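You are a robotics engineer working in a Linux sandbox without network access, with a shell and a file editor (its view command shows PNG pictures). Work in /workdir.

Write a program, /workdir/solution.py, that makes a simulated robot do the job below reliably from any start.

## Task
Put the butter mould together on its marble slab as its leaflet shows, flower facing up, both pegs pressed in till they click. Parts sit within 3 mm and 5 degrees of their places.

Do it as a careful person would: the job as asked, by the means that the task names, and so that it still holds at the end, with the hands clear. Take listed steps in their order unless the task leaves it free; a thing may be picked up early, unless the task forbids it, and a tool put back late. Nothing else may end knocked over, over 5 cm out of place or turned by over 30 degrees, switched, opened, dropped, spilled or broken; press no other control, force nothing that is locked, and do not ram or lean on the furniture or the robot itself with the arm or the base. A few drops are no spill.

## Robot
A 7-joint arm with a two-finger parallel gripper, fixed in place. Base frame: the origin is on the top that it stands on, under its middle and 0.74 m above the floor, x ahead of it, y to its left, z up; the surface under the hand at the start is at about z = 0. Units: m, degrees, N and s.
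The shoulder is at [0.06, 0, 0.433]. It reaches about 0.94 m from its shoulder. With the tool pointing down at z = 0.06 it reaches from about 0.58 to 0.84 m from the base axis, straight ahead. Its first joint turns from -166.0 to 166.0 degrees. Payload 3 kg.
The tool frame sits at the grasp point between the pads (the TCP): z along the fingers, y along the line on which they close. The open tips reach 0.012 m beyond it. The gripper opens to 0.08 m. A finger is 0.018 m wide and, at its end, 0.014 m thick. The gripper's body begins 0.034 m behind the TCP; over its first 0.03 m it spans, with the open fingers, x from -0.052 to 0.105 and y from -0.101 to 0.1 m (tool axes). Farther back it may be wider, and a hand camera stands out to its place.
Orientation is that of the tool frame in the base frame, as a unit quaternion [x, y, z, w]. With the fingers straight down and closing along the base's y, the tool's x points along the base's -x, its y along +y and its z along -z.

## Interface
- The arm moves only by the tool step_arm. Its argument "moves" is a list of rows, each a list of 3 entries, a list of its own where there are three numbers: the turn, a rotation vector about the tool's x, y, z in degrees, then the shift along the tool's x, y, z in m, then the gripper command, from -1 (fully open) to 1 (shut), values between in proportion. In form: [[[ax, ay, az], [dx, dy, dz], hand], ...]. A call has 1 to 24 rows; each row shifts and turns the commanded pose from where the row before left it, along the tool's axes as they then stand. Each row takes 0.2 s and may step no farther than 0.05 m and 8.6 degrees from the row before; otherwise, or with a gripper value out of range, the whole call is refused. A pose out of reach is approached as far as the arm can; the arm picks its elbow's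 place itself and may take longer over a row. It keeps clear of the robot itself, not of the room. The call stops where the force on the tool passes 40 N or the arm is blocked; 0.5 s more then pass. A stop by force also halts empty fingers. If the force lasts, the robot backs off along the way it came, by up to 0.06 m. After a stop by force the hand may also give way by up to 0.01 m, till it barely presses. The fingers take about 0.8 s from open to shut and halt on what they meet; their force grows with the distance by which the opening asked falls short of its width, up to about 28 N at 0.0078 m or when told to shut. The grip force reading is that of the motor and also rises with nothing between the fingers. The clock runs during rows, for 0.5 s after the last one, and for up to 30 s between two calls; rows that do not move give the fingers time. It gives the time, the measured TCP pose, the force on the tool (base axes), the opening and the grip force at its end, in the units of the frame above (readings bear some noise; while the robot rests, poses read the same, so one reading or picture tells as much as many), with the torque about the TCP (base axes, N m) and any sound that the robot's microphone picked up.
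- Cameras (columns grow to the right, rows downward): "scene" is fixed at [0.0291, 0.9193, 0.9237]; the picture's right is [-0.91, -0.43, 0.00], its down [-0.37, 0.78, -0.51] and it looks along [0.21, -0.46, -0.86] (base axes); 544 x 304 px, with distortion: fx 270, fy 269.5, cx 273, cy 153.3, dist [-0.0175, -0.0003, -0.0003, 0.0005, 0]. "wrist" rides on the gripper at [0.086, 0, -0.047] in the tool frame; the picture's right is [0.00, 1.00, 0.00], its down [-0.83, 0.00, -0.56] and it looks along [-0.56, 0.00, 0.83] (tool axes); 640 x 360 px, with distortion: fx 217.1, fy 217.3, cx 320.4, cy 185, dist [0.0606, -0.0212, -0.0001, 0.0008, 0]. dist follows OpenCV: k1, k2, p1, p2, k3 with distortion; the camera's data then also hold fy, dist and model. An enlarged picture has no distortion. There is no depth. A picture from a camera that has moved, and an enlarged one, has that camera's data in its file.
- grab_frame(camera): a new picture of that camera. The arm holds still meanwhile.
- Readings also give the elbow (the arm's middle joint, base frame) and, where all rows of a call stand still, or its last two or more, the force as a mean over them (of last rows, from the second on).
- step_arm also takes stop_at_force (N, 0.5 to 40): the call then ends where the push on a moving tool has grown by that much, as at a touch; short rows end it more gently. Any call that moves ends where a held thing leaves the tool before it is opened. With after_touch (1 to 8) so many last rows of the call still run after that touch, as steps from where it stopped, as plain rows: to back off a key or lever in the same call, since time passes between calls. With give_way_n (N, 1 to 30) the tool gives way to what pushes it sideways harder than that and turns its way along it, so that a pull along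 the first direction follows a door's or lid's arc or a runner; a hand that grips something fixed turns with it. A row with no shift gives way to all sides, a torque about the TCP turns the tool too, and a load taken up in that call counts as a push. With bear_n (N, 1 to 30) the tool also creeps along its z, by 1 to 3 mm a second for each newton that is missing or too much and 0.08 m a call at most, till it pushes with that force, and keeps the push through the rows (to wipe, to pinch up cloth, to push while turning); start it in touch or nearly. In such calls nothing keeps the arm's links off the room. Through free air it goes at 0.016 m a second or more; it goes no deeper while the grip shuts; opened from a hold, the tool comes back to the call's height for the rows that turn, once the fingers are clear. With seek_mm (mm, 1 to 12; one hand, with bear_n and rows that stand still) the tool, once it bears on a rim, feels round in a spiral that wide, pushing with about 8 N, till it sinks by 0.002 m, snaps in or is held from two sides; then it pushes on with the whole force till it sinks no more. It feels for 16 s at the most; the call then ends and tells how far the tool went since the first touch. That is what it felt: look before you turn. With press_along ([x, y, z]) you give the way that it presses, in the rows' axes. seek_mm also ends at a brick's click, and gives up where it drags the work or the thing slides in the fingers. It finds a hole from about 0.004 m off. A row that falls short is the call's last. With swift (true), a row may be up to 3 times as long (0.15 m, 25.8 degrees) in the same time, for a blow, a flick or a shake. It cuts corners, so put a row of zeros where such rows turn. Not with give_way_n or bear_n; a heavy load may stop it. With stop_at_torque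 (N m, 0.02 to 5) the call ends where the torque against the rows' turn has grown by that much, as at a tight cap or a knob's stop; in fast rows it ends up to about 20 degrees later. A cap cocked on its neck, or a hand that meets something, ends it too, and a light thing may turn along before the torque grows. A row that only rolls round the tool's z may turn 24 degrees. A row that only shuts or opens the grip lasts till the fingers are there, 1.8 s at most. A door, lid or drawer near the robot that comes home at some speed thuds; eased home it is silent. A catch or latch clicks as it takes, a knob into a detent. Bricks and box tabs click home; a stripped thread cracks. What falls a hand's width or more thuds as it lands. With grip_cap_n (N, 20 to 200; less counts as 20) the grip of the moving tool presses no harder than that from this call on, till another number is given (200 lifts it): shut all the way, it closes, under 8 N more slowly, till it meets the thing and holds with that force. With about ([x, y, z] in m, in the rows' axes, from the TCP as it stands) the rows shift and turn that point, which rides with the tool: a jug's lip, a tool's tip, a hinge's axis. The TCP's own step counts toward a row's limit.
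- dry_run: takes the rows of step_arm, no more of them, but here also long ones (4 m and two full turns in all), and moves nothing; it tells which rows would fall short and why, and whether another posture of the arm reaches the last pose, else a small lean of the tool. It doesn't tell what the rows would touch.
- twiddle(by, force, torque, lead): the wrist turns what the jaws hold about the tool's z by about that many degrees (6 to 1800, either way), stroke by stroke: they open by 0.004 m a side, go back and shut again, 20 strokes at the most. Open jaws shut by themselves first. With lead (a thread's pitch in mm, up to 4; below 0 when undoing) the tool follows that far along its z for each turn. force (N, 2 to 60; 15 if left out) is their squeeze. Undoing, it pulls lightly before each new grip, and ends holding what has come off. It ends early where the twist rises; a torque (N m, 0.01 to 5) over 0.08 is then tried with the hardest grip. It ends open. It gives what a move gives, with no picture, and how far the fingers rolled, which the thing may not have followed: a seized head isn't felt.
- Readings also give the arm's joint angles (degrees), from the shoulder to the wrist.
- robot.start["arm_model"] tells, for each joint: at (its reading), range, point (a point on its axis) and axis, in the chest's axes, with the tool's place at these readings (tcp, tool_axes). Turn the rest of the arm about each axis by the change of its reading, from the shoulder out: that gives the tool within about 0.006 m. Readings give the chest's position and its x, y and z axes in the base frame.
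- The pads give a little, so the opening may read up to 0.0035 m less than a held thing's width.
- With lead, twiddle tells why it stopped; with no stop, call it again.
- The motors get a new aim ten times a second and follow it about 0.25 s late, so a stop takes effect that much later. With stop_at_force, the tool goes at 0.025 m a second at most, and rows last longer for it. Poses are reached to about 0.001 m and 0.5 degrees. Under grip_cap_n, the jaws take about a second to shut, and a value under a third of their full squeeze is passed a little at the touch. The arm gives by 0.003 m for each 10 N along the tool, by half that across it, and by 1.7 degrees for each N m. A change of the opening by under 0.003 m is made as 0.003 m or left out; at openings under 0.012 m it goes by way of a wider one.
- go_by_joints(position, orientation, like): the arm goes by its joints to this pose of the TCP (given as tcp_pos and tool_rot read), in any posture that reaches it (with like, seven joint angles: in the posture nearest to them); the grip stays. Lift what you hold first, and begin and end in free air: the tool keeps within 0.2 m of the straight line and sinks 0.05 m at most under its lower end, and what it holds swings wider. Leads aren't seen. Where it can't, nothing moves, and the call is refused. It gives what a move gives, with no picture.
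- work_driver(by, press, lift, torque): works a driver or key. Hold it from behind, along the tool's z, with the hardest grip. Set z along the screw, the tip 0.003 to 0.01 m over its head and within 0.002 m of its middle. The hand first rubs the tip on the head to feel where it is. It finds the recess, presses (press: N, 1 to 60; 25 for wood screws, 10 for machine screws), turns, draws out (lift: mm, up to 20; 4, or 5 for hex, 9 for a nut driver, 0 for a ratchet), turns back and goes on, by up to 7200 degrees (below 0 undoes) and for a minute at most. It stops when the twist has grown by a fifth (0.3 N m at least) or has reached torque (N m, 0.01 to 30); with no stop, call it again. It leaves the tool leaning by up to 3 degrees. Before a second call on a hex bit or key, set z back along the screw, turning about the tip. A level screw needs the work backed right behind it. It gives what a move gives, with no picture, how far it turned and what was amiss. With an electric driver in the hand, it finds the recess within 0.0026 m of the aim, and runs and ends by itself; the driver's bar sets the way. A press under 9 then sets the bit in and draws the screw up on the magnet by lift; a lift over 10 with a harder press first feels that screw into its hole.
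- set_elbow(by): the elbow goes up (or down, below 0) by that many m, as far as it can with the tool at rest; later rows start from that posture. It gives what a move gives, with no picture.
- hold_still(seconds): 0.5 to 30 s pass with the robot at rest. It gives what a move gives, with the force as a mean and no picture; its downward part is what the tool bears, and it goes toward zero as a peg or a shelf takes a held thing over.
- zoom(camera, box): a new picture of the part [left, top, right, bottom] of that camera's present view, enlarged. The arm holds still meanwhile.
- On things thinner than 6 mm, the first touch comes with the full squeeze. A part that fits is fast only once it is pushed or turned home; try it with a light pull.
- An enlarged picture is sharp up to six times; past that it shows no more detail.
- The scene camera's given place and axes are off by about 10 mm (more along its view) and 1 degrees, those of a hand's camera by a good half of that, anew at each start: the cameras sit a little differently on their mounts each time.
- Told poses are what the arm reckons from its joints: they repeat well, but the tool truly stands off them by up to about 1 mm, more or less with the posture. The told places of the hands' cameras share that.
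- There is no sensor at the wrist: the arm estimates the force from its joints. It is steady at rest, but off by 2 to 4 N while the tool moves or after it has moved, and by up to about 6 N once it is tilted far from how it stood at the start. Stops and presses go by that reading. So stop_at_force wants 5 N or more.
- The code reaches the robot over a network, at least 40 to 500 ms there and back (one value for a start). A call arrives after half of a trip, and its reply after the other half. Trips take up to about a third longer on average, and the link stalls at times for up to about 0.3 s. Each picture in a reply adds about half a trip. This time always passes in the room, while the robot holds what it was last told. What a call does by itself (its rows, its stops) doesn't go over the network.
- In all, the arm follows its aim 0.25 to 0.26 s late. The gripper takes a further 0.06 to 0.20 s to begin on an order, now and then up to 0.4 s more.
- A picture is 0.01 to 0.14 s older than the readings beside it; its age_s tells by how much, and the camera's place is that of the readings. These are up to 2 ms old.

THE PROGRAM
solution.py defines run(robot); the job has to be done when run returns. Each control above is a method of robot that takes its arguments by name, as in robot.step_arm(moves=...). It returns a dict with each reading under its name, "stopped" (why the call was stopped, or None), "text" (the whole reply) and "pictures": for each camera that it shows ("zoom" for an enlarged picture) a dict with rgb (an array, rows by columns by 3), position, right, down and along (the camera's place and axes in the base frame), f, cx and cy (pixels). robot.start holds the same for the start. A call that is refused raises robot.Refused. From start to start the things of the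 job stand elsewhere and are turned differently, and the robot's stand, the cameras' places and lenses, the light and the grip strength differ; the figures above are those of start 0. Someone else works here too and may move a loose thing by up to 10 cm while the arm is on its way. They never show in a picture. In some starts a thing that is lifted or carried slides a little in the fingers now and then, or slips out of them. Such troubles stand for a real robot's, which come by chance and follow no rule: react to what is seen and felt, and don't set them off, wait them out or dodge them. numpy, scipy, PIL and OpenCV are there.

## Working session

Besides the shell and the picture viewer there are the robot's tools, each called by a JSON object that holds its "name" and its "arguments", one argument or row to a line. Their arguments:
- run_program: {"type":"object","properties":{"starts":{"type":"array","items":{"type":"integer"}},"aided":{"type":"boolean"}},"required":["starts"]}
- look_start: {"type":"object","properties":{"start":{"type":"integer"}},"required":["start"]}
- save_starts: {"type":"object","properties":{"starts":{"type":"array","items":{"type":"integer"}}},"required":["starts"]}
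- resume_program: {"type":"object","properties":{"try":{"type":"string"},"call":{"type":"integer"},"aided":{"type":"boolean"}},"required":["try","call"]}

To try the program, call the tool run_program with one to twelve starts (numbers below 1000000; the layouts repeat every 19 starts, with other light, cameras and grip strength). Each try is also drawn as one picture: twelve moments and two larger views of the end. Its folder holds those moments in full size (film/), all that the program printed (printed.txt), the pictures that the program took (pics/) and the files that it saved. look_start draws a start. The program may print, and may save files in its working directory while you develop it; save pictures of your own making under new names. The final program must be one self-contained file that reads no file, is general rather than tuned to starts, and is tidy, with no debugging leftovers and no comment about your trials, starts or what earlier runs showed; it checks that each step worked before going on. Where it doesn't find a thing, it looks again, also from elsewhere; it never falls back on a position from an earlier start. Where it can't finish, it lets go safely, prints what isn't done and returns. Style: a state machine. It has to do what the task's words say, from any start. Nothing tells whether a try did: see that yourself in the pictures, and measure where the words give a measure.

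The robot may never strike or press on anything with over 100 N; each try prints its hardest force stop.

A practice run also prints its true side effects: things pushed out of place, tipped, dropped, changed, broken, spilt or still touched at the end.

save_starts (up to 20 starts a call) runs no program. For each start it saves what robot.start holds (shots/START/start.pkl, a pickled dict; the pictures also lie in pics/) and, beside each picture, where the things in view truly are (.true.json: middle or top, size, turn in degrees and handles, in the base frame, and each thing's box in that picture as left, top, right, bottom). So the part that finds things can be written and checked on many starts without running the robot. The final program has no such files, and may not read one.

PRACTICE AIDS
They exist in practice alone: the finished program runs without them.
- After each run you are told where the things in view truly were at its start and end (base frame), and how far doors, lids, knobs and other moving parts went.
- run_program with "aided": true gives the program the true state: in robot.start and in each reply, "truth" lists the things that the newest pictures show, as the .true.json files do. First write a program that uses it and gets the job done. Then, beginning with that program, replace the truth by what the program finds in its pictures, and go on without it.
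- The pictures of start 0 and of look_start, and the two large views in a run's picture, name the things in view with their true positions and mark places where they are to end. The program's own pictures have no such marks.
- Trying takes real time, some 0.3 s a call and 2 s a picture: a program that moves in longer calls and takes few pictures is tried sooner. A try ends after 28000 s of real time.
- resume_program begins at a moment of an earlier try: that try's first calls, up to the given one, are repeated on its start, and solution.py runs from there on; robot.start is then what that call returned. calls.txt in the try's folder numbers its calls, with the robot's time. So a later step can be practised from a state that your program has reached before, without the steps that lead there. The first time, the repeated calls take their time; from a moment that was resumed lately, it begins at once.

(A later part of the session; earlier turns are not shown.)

```bash
cd /workdir; cat src/h_job.py
```

```text
# ------------------------------------------------------------------------------------------ job

MOST_SETBACKS = 30
SEEN = .5
PLACE_TOLERANCE = np.array([2.5, 3.])
# For each try at putting a part in, how far the aim is shifted along the camera's sight and across it.
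NUDGES = (0, 0), (0, 0), (1.1, 0), (-1.1, 0), (0, .9), (0, -.9)


class Job:
    """The state machine. Each state is a method that returns the next state."""

    def __init__(self, robot):
        self.robot, self.arm, self.eye, self.scene = robot, Arm(robot), Eye(), Scene()
        self.random = np.random.default_rng(0)
        self.wide = View(robot.start['pictures']['wrist'], fingers(self.arm.opening), self.eye)
        self.views, self.leads, self.shunned = [], [], []
        self.transfer, self.calibrated, self.setbacks, self.sweeps, self.tries = None, False, 0, 0, 0

    def run(self):
        state = self.survey
        while state and self.setbacks < MOST_SETBACKS:
            try:
                state = state()
            except (Trouble, self.robot.Refused, ValueError, IndexError) as trouble:
                print(f'{state.__name__}: {trouble}')
                self.setbacks += 1
                state = self.recover(trouble)
        self.wind_up()

    def recover(self, trouble):
        """The state that gets the job going again."""
        if isinstance(trouble, SlabLost) or not self.calibrated:
            return self.survey
        if self.transfer and not isinstance(trouble, Slipped):
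            self.shunned.append((self.transfer.goal if self.arm.loaded else self.transfer.part).pose @ self.transfer.hold)
        if isinstance(trouble, Upset):
            self.leads = [self.arm.pose[:3, 3]]
            at_mould = self.scene.filled and np.linalg.norm((self.leads[0] - self.scene.slab.centre)[:2]) < 180
            return self.inspect if at_mould else self.choose
        return self.inspect if isinstance(trouble, Stuck) else self.choose

    def wind_up(self):
        """Sets down what may still be in the fingers, takes the hand clear and tells what is not done."""
        arm = self.arm
        if arm.loaded:
            with suppress(Trouble, self.robot.Refused):
                part = self.held[0]
                goals = rest_goals(self.scene, part)
                self.transfer = plan_transfer([part], goals, [], self.scene.obstacles(), [], self.transfer) or self.transfer
                if not self.transfer.goal.place:
                    self.go(self.above_goal(30))
        with suppress(Trouble, self.robot.Refused):
            if arm.loaded:
                arm.feel_to(shift(z=-arm.pose[2, 3]) @ arm.pose, 7)
                self.let_go()
            arm.move(shift(z=max(0, 240 - arm.aim[2, 3])) @ arm.aim)
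        for place in self.scene.empty:
            print(f'not done: a {place.shape.name} is not in its place')
        for place in self.scene.unpressed:
            print(f'not done: a {place.shape.name} is not pressed home')

    # ------------------------------------------------------------------------- moving and looking

    @property
    def held(self):
        """The part in the fingers, as a list of one or none."""
        return [Thing(self.transfer.part.shape, self.arm.pose @ inverse(self.transfer.hold))] if self.arm.loaded else []

    def with_held(self, boxes):
        """Some boxes of the tool together with those of the part that it holds."""
        return sum((part.boxes.moved(inverse(self.arm.pose)) for part in self.held), boxes)

    @property
    def hand(self):
        return self.with_held(hand_boxes(self.arm.opening))

    def open_jaws(self, tool, spares, part=None):
        """Opens the jaws by the most of these spares for which there is room as they come to a part or leave it."""
        way, obstacles = np.array([tool @ shift(z=-back) for back in (0, 20, 40)]), self.scene.obstacles(part)
        openings = np.minimum(self.transfer.width + np.array([*spares, LEAST_SPARE]), FULL_OPENING)
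        gaps = np.array([fingers(opening).clearance(way, obstacles).min() for opening in openings])
        self.arm.set_jaws(max(openings[gaps > np.clip(gaps[-1] - .5, .5, 3)], default=openings[-1]))

    def go(self, tool, *ways):
        """Rises till the hand is clear, goes over by the joints and comes down to the end of the first way from a pose.

        The arm then stands so that it can go straight to that pose, and on by any of the ways.
        """
        arm, hand, obstacles = self.arm, self.hand, self.scene.obstacles()
        stations, cost = posture(tool, ways)
        if np.isinf(cost):
            raise NoWay('a pose is out of reach')
        goal, last = (shift(*ways[0]) @ tool, stations[1]) if ways else (tool, stations[0])
        for room in (MARGIN, MARGIN, 2 * MARGIN, 3 * MARGIN):
            with suppress(NoWay):
                arm.move(lifted(arm.aim, arm.joints, hand, obstacles, room)[0])
            with suppress(NoWay):
                for joints in route(arm.joints, lifted(goal, last, hand, obstacles, room)[1], hand, obstacles, self.random):
                    arm.take_posture(joints)
                return arm.move(goal)
        raise NoWay('there is no clear way for the arm')

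    def picture(self, points=None, show_held=False):
        """A picture of the hand's camera at rest, enlarged round some points if they are given."""
        time.sleep(.35)
        if points is None:
            picture = self.robot.grab_frame(camera='wrist')['pictures']['wrist']
        else:
            picture = self.robot.zoom(camera='wrist', box=self.wide.box_round(points, self.arm.pose))['pictures']['zoom']
        in_the_way = fingers(self.arm.opening)
        view = View(picture, in_the_way if show_held else self.with_held(in_the_way), self.eye)
        self.arm.pose = view.tool
        return view

    def look_from(self, poses, points=None):
        views = []
        for pose in poses:
            with suppress(NoWay):
                self.go(pose)
                views.append(self.picture(points))
        if not views:
            raise NoWay('there is no place to look from')
        return views

    def look_round(self, spot, radius, distances):
        """Enlarged pictures of the surroundings of a spot, from several sides."""
        rim = np.array([spot + radius * towards(angle) for angle in range(0, 360, 30)])
        obstacles = sum(self.scene.fences, self.scene.obstacles())
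        return self.look_from(viewpoints(spot, distances, self.arm.joints, self.hand, obstacles, self.random), rim)

    def sweep(self):
        """Wide pictures from high over the table, from other places each time."""
        self.sweeps += 1
        angles = np.arange(-84, 85, 28) + 14 * (self.sweeps % 3 - 1)
        stops = zip(angles, itertools.cycle([(380, 30), (540, 25)][::(-1) ** self.sweeps]))
        poses = [hand_pose(SHOULDER * (1, 1, 0) + reach * towards(angle) + 400 * Z, angle, pitch) for angle, (reach, pitch) in stops]
        return self.look_from(poses[::-1] if azimuth(self.arm.pose[:3, 3]) > 0 else poses)

    # ------------------------------------------------------------------------------------ finding

    def survey(self):
        """Looks over the whole table for the slab."""
        self.views = self.sweep()
        self.scene.find_slab(self.views)
        return self.inspect if self.calibrated else self.calibrate

    def calibrate(self):
        """Learns from the slab how the camera truly sits, and maps the table."""
        scene, slab = self.scene, self.scene.slab
        near = self.look_round(slab.centre, 150, (440, 440, 440))
        self.eye.mount = np.eye(4)
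        self.eye.mount, slab.pose = first_mount(slab, near, [])
        if self.eye.calibrate(slab, near, [], (4, 2.5)) > SEEN * .7:
            scene.find_fixtures(self.views + near)
            scene.map_table(self.views)
            near += self.look_round(slab.centre, 130, (280, 280, 200))
            self.calibrated = self.eye.calibrate(slab, near + self.views, scene.around(), (3, 2, 1.5)) > SEEN
        if not self.calibrated:
            raise SlabLost('the slab does not fit its pictures')
        self.leads, self.views = scene.wood_spots(self.views), []
        return self.search

    def search(self):
        """Looks closely at the next place that may hold missing parts."""
        scene = self.scene
        if not self.leads:
            self.setbacks += 4
            views = self.sweep()
            scene.find_fixtures(views)
            self.leads = scene.wood_spots(views)
        if not self.leads:
            raise Trouble(f'no {scene.missing[0].name} was found')
        spot = self.leads.pop(0) * (1, 1, 0) + 40 * Z
        scene.find_parts(self.look_round(spot, 190, (360, 360, 360)), spot, thorough=self.setbacks > 0)
        if not scene.missing:
            self.leads = []
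        return self.search if scene.missing and (self.leads or self.sweeps < 2) else self.choose

    # ------------------------------------------------------------------------------------- taking

    def candidates(self):
        """The parts of which one has to be moved next: what lies on the slab, else those of the present step."""
        scene = self.scene
        return self.held or scene.uncovered(scene.litter or [part for part in scene.loose if part.shape is scene.empty[0].shape])

    def goals_for(self, part):
        """A part goes to the mould if it is its turn and nothing lies in the way there; else it is put aside."""
        scene = self.scene
        if part.shape is scene.empty[0].shape and all(other is part for other in scene.litter):
            return seat_goals(scene, scene.next_places)
        return rest_goals(scene, part)

    def plan(self, parts, aside=()):
        """The easiest transfer of one of these parts, as if some others were not there. None if there is no way."""
        scene, plans, held = self.scene, [], self.transfer if self.arm.loaded else None
        for regrip, part in itertools.product((False, True), parts):
            goals = self.goals_for(part)
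            if goals and not (regrip and (not goals[0].place or any(plan.cost < 8 for plan in plans))):
                rests = rest_goals(scene, part) if regrip else []
                plans += filter(None, [plan_transfer([part], goals, rests, scene.obstacles(part, *aside), self.shunned, held)])
        return min(plans, key=lambda plan: plan.cost, default=None)

    def choose(self):
        """Plans how to bring a part to its place for the next step of the leaflet."""
        scene, loaded = self.scene, self.arm.loaded
        if scene.unpressed and not loaded:
            return self.press
        if not scene.empty:
            return self.inspect
        if not loaded and (self.leads or not self.candidates()):
            return self.search
        transfer, self.tries = self.plan(self.candidates()), 0
        if not transfer and not loaded:
            return self.make_room
        if not transfer:
            self.setbacks += 4
            raise NoWay(f'there is no way to bring the {self.transfer.part.shape.name} to its place')
        self.transfer = transfer
        return self.bring if loaded else self.approach

    def make_room(self):
        """For a part that cannot be taken, plans to put a neighbour aside or to drag the part to a better place."""
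        scene, parts = self.scene, self.candidates()
        self.setbacks += 1
        for count, part in itertools.product(range(4), parts):
            goals, aside = self.goals_for(part), scene.neighbours(part)[:count]
            if len(aside) < count or not goals:
                continue
            rests = rest_goals(scene, part) if goals[0].place else []
            self.transfer = ((aside and self.plan([part], aside))
                             or plan_drag(part, goals, rests, scene.obstacles(part, *aside), self.shunned))
            if self.transfer and aside:
                self.transfer = self.plan(aside[-1:]) or self.plan(aside)
            if self.transfer:
                return self.approach
        self.setbacks += 3
        self.leads, self.transfer = [part.centre for part in parts], None
        raise NoWay(f'there is no way to take the {parts[0].shape.name}')

    def approach(self):
        """Goes up to the part and checks that it still stands as it did."""
        scene, transfer, part = self.scene, self.transfer, self.transfer.part
        tool = part.pose @ transfer.hold
        self.open_jaws(tool, (TAKING_SPARE, 15), part)
        if transfer.width:
            self.go(tool, *ways_off(tool, 50)[::-1])
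        else:
            self.go(tool, 40 * Z, (transfer.goal.pose - part.pose)[:3, 3])
        views = [self.picture(part.surroundings)]
        found, fit = examine(part, views, scene.things(part), np.array([4, 4, 1, 1, 1, 3]))
        found = settled(found, views, scene.things(part))
        if fit.support < SEEN or max(misfit(part.shape, found.pose, part.pose)) > 6:
            scene.loose.remove(part)
            self.leads.insert(0, part.centre)
            raise Trouble(f'the {part.shape.name} is not where it was')
        part.pose = found.pose
        return self.grip if transfer.width else self.drag

    def drag(self):
        """Bears on the part with the shut fingertips and draws it along."""
        arm, transfer, part = self.arm, self.transfer, self.transfer.part
        tool = part.pose @ transfer.hold
        self.leads = [transfer.goal.pose[:3, 3]]
        arm.set_jaws(0)
        arm.move(shift(z=15) @ tool)
        arm.feel_to(shift(z=-5) @ tool, 6, 2)
        arm.aim = arm.pose
        arm.follow([shift(*(transfer.goal.pose - part.pose)[:2, 3]) @ arm.aim], 5, bear_n=9, press_along=(-arm.aim[2, :3]).tolist())
        arm.move(shift(z=40) @ arm.pose)
        return self.search

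    def grip(self):
        """Takes the part. The force readings drift as the arm moves, so a first stop on the way does not count."""
        arm, transfer = self.arm, self.transfer
        part, tool = transfer.part, transfer.part.pose @ transfer.hold
        arm.move(tool @ shift(z=-STAND_OFF))
        if not arm.reaches(tool):
            raise NoWay(f'the {part.shape.name} is out of reach')
        opening = arm.opening
        if any(arm.feel_to(tool, 9, 5) < 3 for _ in range(2)):
            arm.set_jaws(0)
            arm.loaded = abs(arm.opening + .6 - transfer.width) < 3.5
        if not arm.loaded:
            arm.set_jaws(opening)
            arm.move(tool @ shift(z=-STAND_OFF), 15)
            self.leads = [part.centre]
            raise Trouble(f'the fingers did not close squarely on the {part.shape.name}')
        self.scene.loose.remove(part)
        arm.clicked = False
        return self.bring

    # ------------------------------------------------------------------------------------ placing

    def above_goal(self, height):
        """The pose of the tool that holds the part so high over its goal."""
        tool = self.transfer.goal.pose @ self.transfer.hold
        across = unit(tool[:3, 1] * (1, 1, 0))
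        return shift(*np.dot(NUDGES[self.tries], [np.cross(across, Z), across]) + height * Z) @ tool

    def bring(self):
        goal = self.transfer.goal
        self.go(self.above_goal(0), *ways_off(self.above_goal(0), goal.hover + 15))
        if not self.arm.reaches(self.above_goal(0)):
            raise NoWay(f'the place for the {self.transfer.part.shape.name} is out of reach')
        return self.align if goal.place else self.put_down

    def measure(self):
        """Finds how the part sits in the fingers and where the mould stands; tells the doubt about the latter.

        A long board goes into the slab itself, so for it the play of the other parts must not count.
        """
        scene, transfer, part = self.scene, self.transfer, self.held[0]
        both = np.concatenate([carry(pose, part.shape.corners) for pose in (part.pose, scene.in_place(transfer.goal.place).pose)])
        views = [self.picture(None, True), self.picture(both, True)]
        part, turn = self.held[0], 4 if part.shape is PLUNGER else .7
        for doubt in ((3, 1, 3, .7, 4, turn), (9, 1, 9, 1.5, 12, turn)):
            in_hand = locate([part], views, scene.things(), self.arm.pose, np.array(doubt))
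            if in_hand.support > SEEN + .1:
                break
        if in_hand.support < SEEN * .7:
            raise Trouble(f'the {part.shape.name} cannot be made out in the fingers')
        part.pose = in_hand.motion @ part.pose
        if part.shape is PEG:
            part = leaned(part, self.picture(part.pose[None, :3, 3], True))
        transfer.hold = inverse(part.pose) @ self.arm.pose
        for view in views:
            view.hand += Boxes(part.boxes.poses, part.boxes.halves + 3)
        seat, scene.slab.pose = inverse(scene.slab.pose) @ transfer.goal.pose, level(scene.slab.pose)
        mould = scene.mould()
        for other in mould[1:]:
            other.slack = part.shape is LONG_BOARD
        fit = locate(mould, views, scene.around(), shift(*scene.slab.centre), np.array([2, 2, 1.5, .2, .2, .5]))
        if fit.support < SEEN:
            raise Stuck('the mould does not look as it should')
        scene.slab.pose = fit.motion @ scene.slab.pose
        transfer.goal.pose = scene.slab.pose @ seat
        return fit.doubt[:2].max()

    def look_past(self):
        """Measures from one side, where the part in the fingers does not hide the ends of the slab."""
        arm, here = self.arm, self.arm.aim
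        sides = np.array([shift(*way * unit(here[:3, 1] * (1, 1, 0))) @ here for way in (50, -50)])
        for pose, room in zip(sides, self.hand.clearance(sides, self.scene.obstacles())):
            if room > 6 and arm.reaches(pose):
                arm.move(pose, 12)
                self.measure()
                return arm.move(here, 12)

    def align(self):
        """Brings the part down to the rim of its place, gate by gate, by looking at both."""
        arm, transfer, gates = self.arm, self.transfer, self.transfer.goal.gates
        for look in range(3 + 2 * len(gates)):
            before = transfer.hold
            doubt = self.measure()
            if max(apart(before, transfer.hold)) > 7:
                self.setbacks += 1
                return self.choose
            if doubt > .15 and not look:
                self.look_past()
            gate = self.above_goal(gates[0])
            if np.linalg.norm((gate - arm.pose)[:3, 3] * (1, 1, .3)) < .7 + .12 * look and apart(arm.pose, gate)[1] < .8:
                gates.pop(0)
                if not gates:
                    break
            arm.feel_to(self.above_goal(gates[0]), 9, 5)
        return self.insert

    def insert(self):
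        """Lowers the part into its place. A peg needs a firm push once it is in its hole."""
        arm, goal = self.arm, self.transfer.goal
        if goal.place.shape is PEG:
            entered = arm.feel_to(self.above_goal(goal.hover - 25), 8) < 4 and arm.feel_to(self.above_goal(-2), 30) < 20
        else:
            beyond, slack = (0, 1) if goal.drop else (1.5, 4)
            end = self.above_goal(-beyond)
            entered = arm.feel_to(end, 9) < slack or not arm.stopped
            if not entered:
                arm.aim = arm.pose
                entered = arm.feel_to(shift(z=end[2, 3] - arm.pose[2, 3]) @ arm.pose, 9) < slack or not arm.stopped
        if entered:
            return self.release
        arm.follow([self.above_goal(goal.hover)], 10)
        self.tries = (self.tries + 1) % len(NUDGES)
        if self.tries:
            return self.align
        self.setbacks += 1
        raise Stuck(f'the {goal.place.shape.name} does not go into its place')

    def let_go(self):
        """Opens the jaws and draws them back."""
        arm = self.arm
        arm.loaded = False
        self.open_jaws(arm.pose, (36, 27, 18))
        with suppress(NoWay):
            arm.follow([arm.aim @ shift(z=-STAND_OFF)], 12)

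    def put_down(self):
        """Sets the part on the table, to be taken anew."""
        self.arm.feel_to(self.above_goal(-10), 7)
        self.scene.loose += self.held
        self.let_go()
        return self.choose

    def release(self):
        place = self.transfer.goal.place
        self.let_go()
        self.scene.filled.append(place)
        if place.shape is PEG:
            self.scene.unpressed.append(place)
        return self.verify

    def press(self):
        """Presses a peg in with the shut fingertips till it clicks."""
        arm, scene, place = self.arm, self.scene, self.scene.unpressed[0]
        arm.set_jaws(0)
        if arm.opening > 3:
            arm.set_jaws(FULL_OPENING / 2)
            raise Upset('something was still between the fingers')
        tool = fingertips_on(carry(scene.in_place(place).pose, PEG.size * Z), scene.obstacles())
        if tool is None:
            self.setbacks += 4
            raise Stuck('the fingertips cannot get to the peg')
        self.go(tool, 32 * Z)
        for aside in (0 * X, *(1.5 * towards(angle) for angle in (0, 180, 90, 270))):
            arm.feel_to(shift(*aside - 15 * Z) @ tool, 36, 2)
            height = (arm.pose - tool)[2, 3]
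            arm.follow([shift(z=35) @ tool], 15)
            if arm.clicked:
                scene.unpressed.remove(place)
                return self.choose
            if height < 2.5:
                break
        self.setbacks += 3
        raise Stuck('the peg does not click')

    # ----------------------------------------------------------------------------------- checking

    def astray(self, place, views):
        """The part of a place as the pictures show it, if they show that it is not in that place."""
        scene, raised = self.scene, place in self.scene.unpressed
        part, others = scene.in_place(place), scene.mould(place) + scene.around()
        _, in_place = examine(part, views, others, np.array([1, 1, .5, .5, .5, 1]), refine)
        leans = (0, -7, 7) if part.shape in (LONG_BOARD, SHORT_BOARD) else (0,)
        fits = [examine(Thing(part.shape, part.pose @ spin(lean * X)), views, others, np.array([2, 2, 2 + 3 * raised, 1.5, 1.5, 2]))
                for lean in leans]
        found, fit = max(fits, key=lambda pair: pair[1].evidence)
        found.pose[2, 3] += max(0, part.centre[2] - found.centre[2])
        off = np.array(misfit(part.shape, found.pose, part.pose))
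        gone = in_place.evidence < -4 and not (raised and fit.support > SEEN + .1)
        shifted = (off > PLACE_TOLERANCE + (20 * raised, 0)).any() and fit.evidence > 1.1 * max(0, in_place.evidence) + 12
        return found if gone or shifted else None

    def verify(self):
        """Checks from where the hand is that the part has stayed in its place, and its neighbours in theirs."""
        scene = self.scene
        view = self.picture(scene.in_place(self.transfer.goal.place).surroundings)
        in_order = all(scene.locked(place) or not self.astray(place, [view]) for place in scene.filled[::-1])
        return self.choose if in_order else self.inspect

    def inspect(self):
        """Checks from several sides where the slab is, and that all that was put on it is in its place."""
        scene = self.scene
        views = self.look_round(scene.slab.centre + 40 * Z, 140, (280, 280, 280))
        slab, fit = examine(scene.slab, views, scene.mould()[1:] + scene.around(), np.array([4, 4, 1, .2, .2, 2]))
        if fit.support < SEEN:
            raise SlabLost('the slab is not where it was')
        scene.slab = slab
        for place in scene.filled[::-1]:
            part = None if scene.locked(place) else self.astray(place, views)
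            if part:
                print(f'inspect: a {place.shape.name} is not in its place')
                self.setbacks += 2
                scene.vacate(place)
                scene.loose.append(part)
                if part.support < SEEN + .2:
                    self.leads = [part.centre]
                break
        return self.choose if scene.empty or scene.unpressed else None


def run(robot):
    Job(robot).run()
```

```bash
cd /workdir; cat src/c_arm.py src/e_route.py src/d_vision_find.py
```

```text
# ------------------------------------------------------------------------------------------ arm

CAMERA_IN_TOOL = shift(86, 0, -47.7) @ spin(-34.2 * Y) @ spin(90 * Z)
FULL_OPENING = 80.
# Of the gap between the aim and the pose reached, a share outlasts a move, and so does all beyond the arm's play.
LASTING_SHARE, PLAY = .35, .45
PALM = Boxes.around([block(19, 101, (-62, -35)), block(25, 102, (-108, -62)), block(38, 98, (-150, -108)),
                     block(46, 46, (-165, -108)), block((-53, -26), 18, (-82, -42)),
                     block((72, 106), 16, (-74, -38)), block((26, 80), 8, (-102, -58))])
WRIST_BOXES = Boxes.around([block((-132, 48), 54, (-80, 50))])
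FOREARM_BOXES = Boxes.around([block(52, (40, 128), (-130, 52)), block(55, (-55, 95), (-260, -100))])
STAND = (Boxes.around([block((-200, 150), (-120, 220), (70, 100)), block((-95, 60), 85, (100, 240)),
                       block((-185, -115), (135, 205), (100, 1200))])
         + pillar(122, (0, 70)) + pillar(72, (100, 200)).moved(shift(60)) + pillar(57, (200, 490)).moved(shift(60)))
FIXED = STAND + Boxes.around([block(1500, 1500, (-50, 0))])


def fingers(opening):
    inner = opening / 2
    return Boxes.around(mirrored(block(9, (inner, inner + 14), (-8, 12)),
                                 block(10.5, (inner + 2, inner + 26), (-34, -8)), axis=Y))


def camera_pose(picture):
    pose = shift(*np.multiply(picture['position'], 1e3))
    pose[:3, :3] = Rotation.from_matrix(np.transpose([picture[axis] for axis in ('right', 'down', 'along')])).as_matrix()
    return pose


class Arm:
    """Moves the tool and keeps track of the pose that it was last told to take. Poses are those of the pictures."""

    def __init__(self, robot):
        self.robot, self.command, self.loaded, self.clicked = robot, -1., False, False
        tool = camera_pose(robot.start['pictures']['wrist']) @ inverse(CAMERA_IN_TOOL)
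        self.offset = tool[:3, 3] - np.multiply(robot.start['tcp_pos'], 1e3)
        self.read(robot.start)
        self.aim = self.pose

    def read(self, reading):
        self.pose = shift(*np.multiply(reading['tcp_pos'], 1e3) + self.offset)
        self.pose[:3, :3] = Rotation.from_quat(reading['tool_rot']).as_matrix()
        self.joints = np.array(reading['joint angles'], float)
        self.opening = reading['gripper_width'] * 1e3
        self.clicked |= 'snap' in str(reading.get('heard'))
        self.stopped = reading['stopped'] or ''
        short = any('out of reach' in key for key in reading)
        if self.stopped or short:
            self.aim = self.pose
        if self.loaded and ('left the tool' in self.stopped or self.opening < 5):
            self.loaded = False
            raise Slipped('the part slipped out of the fingers')
        if short and not self.stopped:
            raise NoWay('the arm falls short of a pose')

    def rows(self, poses, pace, turn):
        rows, here = [], self.aim
        for goal in poses:
            start, (far, angle) = here, apart(here, goal)
            count = max(1, math.ceil(far / pace), math.ceil(angle / turn))
            for i in range(count):
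                there = between(start, goal, (i + 1) / count)
                step = inverse(here) @ there
                rows.append([turn_of(step).tolist(), (step[:3, 3] / 1e3).tolist(), self.command])
                here = there
        return rows

    def follow(self, poses, pace=45., **options):
        """Goes through these poses in straight lines; tells whether it got to the last."""
        rows = self.rows(poses, pace, 8.4)
        for first in range(0, len(rows), 24):
            self.read(self.robot.step_arm(moves=rows[first:first + 24], **options))
            if self.stopped:
                return False
        self.aim = poses[-1]
        return True

    def move(self, pose, pace=20.):
        """Goes straight to a pose through free air, unless it is there already."""
        far, angle = apart(self.aim, pose)
        if (far > 2.5 or angle > 1) and not self.follow([pose], pace):
            raise Upset('the arm was stopped on its way')

    def feel_to(self, pose, force, pace=3.):
        """Goes slowly to a pose unless it meets this force; tells how far short it ends."""
        lasting = max(LASTING_SHARE, 1 - PLAY / (apart(self.aim, self.pose)[0] + 1e-6))
        start, goal = self.aim, between(pose, pose @ inverse(self.pose) @ self.aim, lasting)
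        if not self.follow([goal], pace, stop_at_force=force) and "row's line" in self.stopped:
            way = (goal - start)[:3, 3]
            self.aim = between(start, goal, np.clip((self.pose - start)[:3, 3] @ way / (way @ way + 1e-6), 0, 1))
        return np.linalg.norm(pose[:3, 3] - self.pose[:3, 3])

    def reaches(self, pose):
        """Whether the robot itself finds the straight way to a pose within its reach."""
        return 'fall short' not in self.robot.dry_run(moves=self.rows([pose], 4000, 360))['text']

    def take_posture(self, joints):
        """Turns the joints to these angles; where the robot refuses that, the tool is led the same way."""
        way = link_frames(np.linspace(self.joints, joints, 7))[-1][1:]
        try:
            self.read(self.robot.go_by_joints(
                position=((way[-1, :3, 3] - self.offset) / 1e3).tolist(),
                orientation=Rotation.from_matrix(way[-1, :3, :3]).as_quat().tolist(), like=joints.tolist()))
            self.aim = between(way[-1], self.pose, bool(self.stopped))
        except self.robot.Refused:
            self.follow(way)
        if self.stopped:
            raise Upset('the arm was stopped on its way')

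    def set_jaws(self, opening):
        self.command = float(np.clip(1 - 2 * opening / FULL_OPENING, -1, 1))
        self.read(self.robot.step_arm(moves=[[[0, 0, 0], [0, 0, 0], self.command]]))


# --------------------------------------------------------------------------------------- routes

MARGIN = 20.
EASY_LOW, EASY_HIGH = np.array([(-150, -40, -40, 45, -140, 0, -195), (150, 80, 40, 167, 140, 140, 105)])


def arm_clearance(joints, hand, obstacles):
    links = zip((FOREARM_BOXES, WRIST_BOXES, hand), link_frames(joints)[-3:])
    return np.min([boxes.clearance(frames, obstacles) for boxes, frames in links], 0)


def lifted(pose, joints, hand, obstacles, room):
    """The lowest pose straight above this one at which the hand has so much room, with its posture."""
    path, costs = glide(joints[None], 11 * GLIDE_STEP * Z)
    easy = np.isfinite(costs[:, 0]) | np.isinf(awkwardness(joints[None]))
    path = [joints, *path[:easy.cumprod().sum(), 0]]
    rises = GLIDE_STEP * np.arange(len(path))
    poses = np.array([shift(z=rise) @ pose for rise in rises])
    best = (hand.clearance(poses, obstacles, room + 1) - rises / 20).argmax()
    return poses[best], path[best]


def hops(corners, strides):
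    """The postures on the way through some, such that no joint turns by more than its stride at a time."""
    return np.concatenate([np.linspace(a, b, 1 + math.ceil((np.abs(b - a) / strides).max()))[1:]
                           for a, b in itertools.pairwise(corners)])


def postures_above(joints, low, high, random):
    """Postures near a given one, within limits, that raise the hand by various heights without swinging it much."""
    tool, chosen = link_frames(joints[None])[-1][0], [joints]
    for rise in range(25, 250, 25):
        tries = np.clip(chosen[-1] + random.normal(0, 4, (500, 7)), low, high)
        tools = link_frames(tries)[-1]
        misses = (np.linalg.norm(tools[:, :3, 3] - tool[:3, 3] - rise * Z, axis=1) + .2 * np.abs(tries - joints).sum(1)
                  + 50 * np.linalg.norm(tools[:, :3, :3] - tool[:3, :3], axis=(1, 2)))
        chosen.append(tries[misses.argmin()])
    return np.array(chosen)


def route(first, last, hand, obstacles, random):
    """The postures of a short, low and clear way from one posture of the arm to another.

    It is the shortest path through postures strewn round the direct way. A leg is checked only when it is
    needed, and the postures at the ends of a blocked leg become less attractive.
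    """
    ends = np.array([first, last])
    tips, at_ends = link_frames(ends)[-1][:, :3, 3], arm_clearance(ends, hand, obstacles)
    least = np.minimum(at_ends - 1.5, at_ends * .45)

    def clear(joints):
        away = np.linalg.norm(link_frames(joints)[-1][:, None, :3, 3] - tips, axis=2)
        return arm_clearance(joints, hand, obstacles) >= np.minimum(MARGIN, (least + .1 * away).min(1))

    @cache
    def passable(a, b):
        return clear(hops(nodes[[a, b]], 2.5)).all()

    low, high = np.minimum(EASY_LOW, ends.min(0)), np.maximum(EASY_HIGH, ends.max(0))
    above = [postures_above(end, low, high, random) for end in ends]
    shares = random.uniform(0, 1, (160, 1))
    strewn = (1 - shares) * random.choice(above[0], 160) + shares * random.choice(above[1], 160)
    strewn += random.uniform(0, 1.5, (160, 1)) * random.normal((0, -8, 0, 0, 0, 0, 0), (10, 12, 5, 14, 10, 14, 14), (160, 7))
    strewn = np.concatenate([above[0][1:], above[1][1:], np.clip(strewn, low, high)])
    nodes = np.concatenate([ends, strewn[clear(strewn)]])
    heights = link_frames(nodes)[-1][:, 2, 3]
    costs = np.linalg.norm((nodes[:, None] - nodes) * (1, 1.5, 1, 1.5, .7, .7, .5), axis=2) + 12 + (heights[:, None] + heights) / 25
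    for _ in range(400):
        before, way = dijkstra(costs, indices=1, return_predecessors=True)[1], [0]
        while before[way[-1]] >= 0:
            way.append(before[way[-1]])
        if way[-1] != 1:
            break
        blocked = [(a, b) for a, b in itertools.pairwise(way) if not passable(min(a, b), max(a, b))]
        if not blocked:
            return hops(nodes[way], (60, 45, 60, 45, 70, 70, 150))
        for a, b in blocked:
            costs[a, b] = costs[b, a] = np.inf
            costs[[a, b]] += 12 * (np.array([[a], [b]]) > 1)
    raise NoWay('there is no clear way for the arm')


def viewpoints(target, distances, joints, hand, obstacles, random):
    """Poses from which the hand's camera sees a place from different sides, one for each distance.

    Close to the robot there are few, so there the camera may also aim beyond the place.
    """
    outward, reach = towards(azimuth(target)), np.linalg.norm((target - SHOULDER)[:2])
    aims = [target + beyond * outward for beyond in (0, 80, 160) if not beyond or reach + beyond < 410]
    chosen, sights = [], []
    for distance in distances:
        poses = []
        for aim, yaw, pitch in itertools.product(aims, np.arange(0, 360, 30) + random.uniform(0, 30), (0, 15, 30)):
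            camera = hand_pose((0, 0, 0), yaw, pitch) @ CAMERA_IN_TOOL
            if (target - aim) @ camera[:3, 1] < 10:
                poses.append(hand_pose(aim - distance * camera[:3, 2] - camera[:3, 3], yaw, pitch))
        choices = []
        for pose, room in zip(poses, hand.clearance(np.array(poses), obstacles, 40)):
            there, cost = posture(pose) if room >= 40 else (None, np.inf)
            if cost < 2.5 and arm_clearance(there, hand, obstacles)[0] > MARGIN:
                sight = np.append(unit(target - (pose @ CAMERA_IN_TOOL)[:3, 3]), .35 * pose[:3, 1])
                novelty = min((np.linalg.norm(sight - other) for other in sights), default=0)
                choices.append((min(novelty, .8) - .2 * cost - np.abs(there - joints).max() / 500 + random.uniform(0, .1), there, pose, sight))
        if choices:
            _, joints, pose, sight = max(choices, key=lambda choice: choice[0])
            chosen.append(pose)
            sights.append(sight)
    return chosen


# ---------------------------------------------------------------------------- finding of things

class Hull:
    """A grid of the cells of space that have a given colour in all pictures that show them."""

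    def __init__(self, views, colour, low, high, cell):
        self.low, self.cell = np.array(low, float), cell
        self.points = np.stack(np.meshgrid(*(np.arange(a, b, cell) for a, b in zip(low, high)), indexing='ij'), -1)
        agreeing, self.seeing = np.zeros((2,) + self.points.shape[:3], np.float32)
        for view in views:
            pixels = np.array([view.project(layer) for layer in self.points], np.float32)
            fits, trust = view.colour(colour)
            weight = sampled(trust, pixels) * view.shows(pixels, 0)
            agreeing += weight * sampled(cv2.dilate(fits, np.ones((3, 3))), pixels)
            self.seeing += weight
        self.share = agreeing / (self.seeing + 1e-3)
        self.filled = ramp(self.share, .55, .95) * ramp(self.seeing, .5, 1.5)

    def holds(self, thing):
        """The share of a thing that lies in filled cells."""
        cells = np.round((carry(thing.pose, thing.shape.core) - self.low) / self.cell).astype(int)
        return self.filled[tuple(np.clip(cells, 0, np.array(self.filled.shape) - 1).T)].mean()

    def remove(self, thing, margin=3.):
        near = np.linalg.norm(self.points - thing.centre, axis=-1) < np.linalg.norm(thing.shape.size) + margin
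        near &= self.filled > 0
        self.filled[near] *= thing.shape.depth(carry(inverse(thing.pose), self.points[near])) > margin

    def lumps(self, spot):
        """The filled cells, in groups that hang together, those nearest to a spot first."""
        count, labels = cv2.connectedComponents((self.filled.max(2) > .5).astype(np.uint8))
        lumps = [self.points[(labels == label)[..., None] & (self.filled > .5)] for label in range(1, count)]
        return sorted((cells for cells in lumps if len(cells) > 25), key=lambda cells: np.linalg.norm(cells - spot, axis=1).min())

    def guesses(self, shape, count):
        """The likeliest poses of a shape that stands upright; a part is taken to stand on a tray."""
        margin, foot = int(np.linalg.norm(shape.size) * .8 / self.cell) + 5, 6 * bool(shape.pinches)
        filled = np.pad(self.filled, margin)
        strides = np.array(filled.strides) // filled.itemsize
        layer = int(np.clip((foot + shape.centre[2] - self.low[2]) / self.cell, 0, self.filled.shape[2] - 1))
        cells = np.argwhere(cv2.dilate(self.filled[..., layer], np.ones((3, 3))) > .5)
        index = (np.column_stack([cells, np.zeros(len(cells), int)]) + margin) @ strides
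        heights = shape.rind[:, 2] + foot
        rind = shape.rind[(heights > 0) & (heights < self.points[..., 2].max() + self.cell)][:140]
        scores, poses = [], []
        for yaw in range(0, 360 if shape is LEAFLET else 1 if shape.round else 180, 6):
            pose = spin(yaw * Z) @ shift(*foot * Z - shape.centre * (1, 1, 0))
            steps = (np.round((carry(pose, points) - self.low * Z) / self.cell).astype(int) for points in (shape.core, rind))
            inside, outside = (filled.ravel()[index[:, None] + step @ strides].mean(1) for step in steps)
            score = inside ** 2 - .7 * outside
            for i in np.argsort(-score)[:60]:
                scores.append(score[i])
                poses.append(shift(*self.low[:2] + self.cell * cells[i]) @ pose)
        scores, poses, chosen = np.array(scores), np.array(poses), []
        while len(chosen) < count and scores.max(initial=0) > .1:
            chosen.append(poses[scores.argmax()])
            distance, angle = misfit(shape, poses, chosen[-1])
            scores[(distance < 2 * rough_doubt(shape)[0]) & (angle < 13)] = 0
        return [pose @ spin(turn * Z) for pose in chosen for turn in ((0, 180) if len(shape.symmetries) == 1 else (0,))]


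def tumbled(shape, cells, views, votes, count):
    """The poses, turned anyhow, in which a shape best covers the stray wood round some cells in the pictures."""
    random = np.random.default_rng(0)
    appeal = np.exp(sum(sampled(wood, view.project(cells)) for view, wood in zip(views, votes)) * 2.)
    middles, turned = random.choice(cells, 2000, p=appeal / appeal.sum()), Rotation.random(2000, random)
    for spread in (12, 8, 5, 3, 2, 1):
        poses = twisted(np.hstack([middles - turned.apply(shape.centre), turned.as_rotvec(degrees=True)]))
        points = carry(poses, shape.skin)
        scores = -ramp(points[..., 2], 0, -6).sum(1)
        for view, wood in zip(views, votes):
            facing = turned.apply(unit(view.camera[:3, 3] - middles), inverse=True) @ shape.outwards.T
            pixels = view.project(points)
            scores += (np.maximum(facing, 0) * sampled(wood, pixels) * view.shows(pixels)).sum(1)
        best = []
        while len(best) < (3 * spread + count):
            best.append(scores.argmax())
            distance, angle = misfit(shape, poses, poses[best[-1]])
            scores[(distance < 12) & (angle < 20)] -= 1e3
        parents = np.repeat(best, 40)
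        noise = random.normal(0, spread, (len(parents), 6)) * (np.arange(len(parents)) % 40 > 0)[:, None]
        middles, turned = middles[parents] + noise[:, :3] / 2, Rotation.from_rotvec(noise[:, 3:], degrees=True) * turned[parents]
    return list(poses[best[:count]])


def rough_doubt(shape):
    """The doubt about the pose of a thing that has only been guessed."""
    return np.array([*[5 + shape.size.max() / 25] * 2, *((3, 2.5, 2.5) if shape.pinches else (1, .2, .2)), 5])


def misfit(shape, poses, other):
    """How far poses of a shape are from another, as a distance and an angle, allowing for its symmetry."""
    steps = inverse(other) @ poses
    distance = np.linalg.norm(steps[..., :3, :3] @ shape.centre + steps[..., :3, 3] - shape.centre, axis=-1)
    cosine = (np.einsum('...ij,kji->...k', steps[..., :3, :3], shape.symmetries[:, :3, :3]).max(-1) - 1) / 2
    return distance, np.degrees(np.arccos(np.clip(steps[..., 2, 2] if shape.round else cosine, -1, 1)))


def showing(views, thing, count=4):
    """The pictures that show a part best; for a big thing, all of them."""
    if not thing.shape.pinches:
        return views
    points = carry(thing.pose, thing.shape.core)
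    worth = np.array([view.shows(view.project(points)).mean() ** 2 * view.sharpness(thing.centre) for view in views])
    return [views[i] for i in np.argsort(-worth)[:count] if worth[i] >= .25 * worth.max()]


def examine(thing, views, others, doubt, fitter=locate):
    """A thing at the pose that fits the pictures best, and that fit."""
    fit = fitter([thing], showing(views, thing), others, shift(*thing.centre), doubt)
    return Thing(thing.shape, fit.motion @ thing.pose, fit.support), fit


def settled(thing, views, others):
    """The best fit among the ways in which a thing may fill the same box: as found, level or, given several sides, askew."""
    shape, middle = thing.shape, shift(z=thing.shape.size[2] / 2)
    flips = [middle @ spin(180 * axis) @ inverse(middle) for axis in (X, Y, Z)]
    poses = [thing.pose] + [thing.pose @ flip for flip in flips if misfit(shape, flip, np.eye(4))[1] > 45]
    ups = np.concatenate([shape.symmetries[:, :3, :3] @ stance[2, :3] for stance in shape.stances])
    for pose in list(poses):
        up = min(ups @ pose[:3, :3].T, key=slant)
        if 1 < slant(up) < 15:
            poses.append(shift(*thing.centre) @ spin(swing(up, Z)) @ shift(*-thing.centre) @ pose)
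    fits = [examine(Thing(shape, pose), views, others, rough_doubt(shape), refine) for pose in poses]
    best, fit = max(fits, key=lambda found: found[1].evidence + 6 * found[0].pose[2, 2])
    if len(views) > 1:
        askew, other = examine(best, views, others, np.array([3, 3, 4, 12, 12, 3.]))
        if other.evidence > max(fit.evidence + 12, fit.evidence * 1.1):
            return askew
    return best


def right_way_round(board, views, others):
    """A short board is nearly square, so its outline is tried both ways round; in doubt it is taken to be upright."""
    fits = [examine(Thing(PLAIN_BOARD, board.pose @ shift(z=35) @ spin(turn * Y) @ shift(z=-35)), views, others,
                    np.array([3, 3, 3, 2, 2, 2.]))[0] for turn in (0, 90)]
    best = max(fits, key=lambda fit: fit.support + .04 * abs(fit.pose[2, 2]))
    return board if best is fits[0] else examine(Thing(SHORT_BOARD, best.pose), views, others, np.ones(6), refine)[0]


def shaft_goes_on(view, pixel, axes):
    """Whether a peg's shaft has the same hue and sides beyond a pixel as before it; the axes are a mm along and across."""
    before, beyond = (np.log(sampled(view.image, pixel + grid(steps, (-1, 0, 1)) @ axes).mean(0) + 6) for steps in ((-3, -2), (2, 3)))
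    tints = [unit(light[::2] - light[1] - view.eye.cast[::2]) for light in (before, beyond)]
    sides = pixel + grid((-4, -3, -2, 2, 3, 4), (-4, 4)) @ axes
    places, contrasts = view.nearest_edges(sides, np.tile(unit(axes[1]), (12, 1)), 1.2 * np.linalg.norm(axes[1]))
    in_line = (np.abs(places.reshape(6, 2) - np.median(places.reshape(6, 2)[:3], 0)) < 2.5) & (contrasts.reshape(6, 2) > .015)
    return tints[0] @ tints[1] > .94 and beyond[1] > before[1] - .7 and in_line[3:].sum() > 3


def leaned(peg, view):
    """A held peg, leaned between the pads so that its tip lies at the first change of colour that is not just a shadow."""
    scale, (top, tip) = view.sharpness(peg.pose[:3, 3]), view.project(carry(peg.pose, [55 * Z, 0 * Z]))
    along = unit(tip - top)
    axes = scale * np.array([along, along[::-1] * (-1, 1)])
    head = ((view.project(carry(peg.pose, PEG.corners[PEG.corners[:, 2] > 80])) - top) @ along).max()
    steps = np.arange(max(0, head + 2 * scale), max(head, np.linalg.norm(tip - top)) + 25 * scale, .25)
    pixels = top + steps[:, None] * along
    light = np.log(sampled(view.image, pixels[:, None] + grid((-1, 0, 1)) * axes[1]).mean(1) + 12)
    change = light[20:] - light[:-20]
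    brighter = change.mean(1)
    strength = np.linalg.norm(change - brighter[:, None], axis=1) + .12 * np.abs(brighter)
    peaks = 11 + np.flatnonzero((strength[:-2] > min(.12, .6 * strength.max())) & (strength[:-2] >= strength[2:]))
    end = next((steps[peak] for peak in peaks if not shaft_goes_on(view, pixels[peak], axes)), None)
    if end is None:
        return peg
    leans = view.tool @ twisted(np.arange(-20, 20, .05)[:, None] * np.eye(6)[4]) @ inverse(view.tool) @ peg.pose
    ends = ((view.project(carry(leans, PEG.corners[PEG.corners[:, 2] < 2])) - top) @ along).max(1)
    return Thing(PEG, leans[np.abs(ends - end).argmin()])


def overlap(thing, others):
    """The share of a thing that lies within others, apart from the stands."""
    core = carry(thing.pose, thing.shape.core)
    return sum((other.shape.depth(carry(inverse(other.pose), core)) < -1.5).mean()
               for other in others if other.shape not in (RAILS, HOLDER))


def strayness(points, views, votes):
    """For each point, the share of the pictures that show stray wood there."""
    places = [view.project(points) for view in views]
    return sum(np.maximum(sampled(wood, pixels), 0) * view.shows(pixels)
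               for view, wood, pixels in zip(views, votes, places)) / len(views)


def stray_share(thing, views, votes):
    return np.mean(strayness(carry(thing.pose, thing.shape.core), views, votes))


def recognise(wanted, hull, views, known, guesses, least, votes=()):
    """Things of the wanted shapes that a hull holds and that edges of their own in the pictures bear out so well.

    Few edges do only for a thing that also accounts for stray wood.
    """
    def merit(thing, fit):
        return fit.evidence + 40 * stray_share(thing, views, votes)

    wanted, found, views = list(wanted), [], [view.beyond(known) for view in views]
    while wanted:
        missing = len(wanted)
        fits = [examine(Thing(shape, pose), views, known + found, rough_doubt(shape))
                for shape in dict.fromkeys(wanted) for pose in guesses(shape)]
        for thing, _ in sorted(fits, key=lambda pair: merit(*pair), reverse=True):
            share, others = .6 if thing.shape.pinches else .3, known + found
            if thing.shape in wanted and thing.support > least and hull.holds(thing) > share and overlap(thing, others) < .2:
                _, fit = examine(thing, views, others, np.ones(6), refine)
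                if fit.support > least and merit(thing, fit) > 30:
                    wanted.remove(thing.shape)
                    found.append(thing)
                    hull.remove(thing)
                    views = [view.beyond([thing]) for view in views]
                    votes = [wood * view.clear_of(thing.boxes) for view, wood in zip(views, votes)]
        if len(wanted) == missing:
            break
    return found
```

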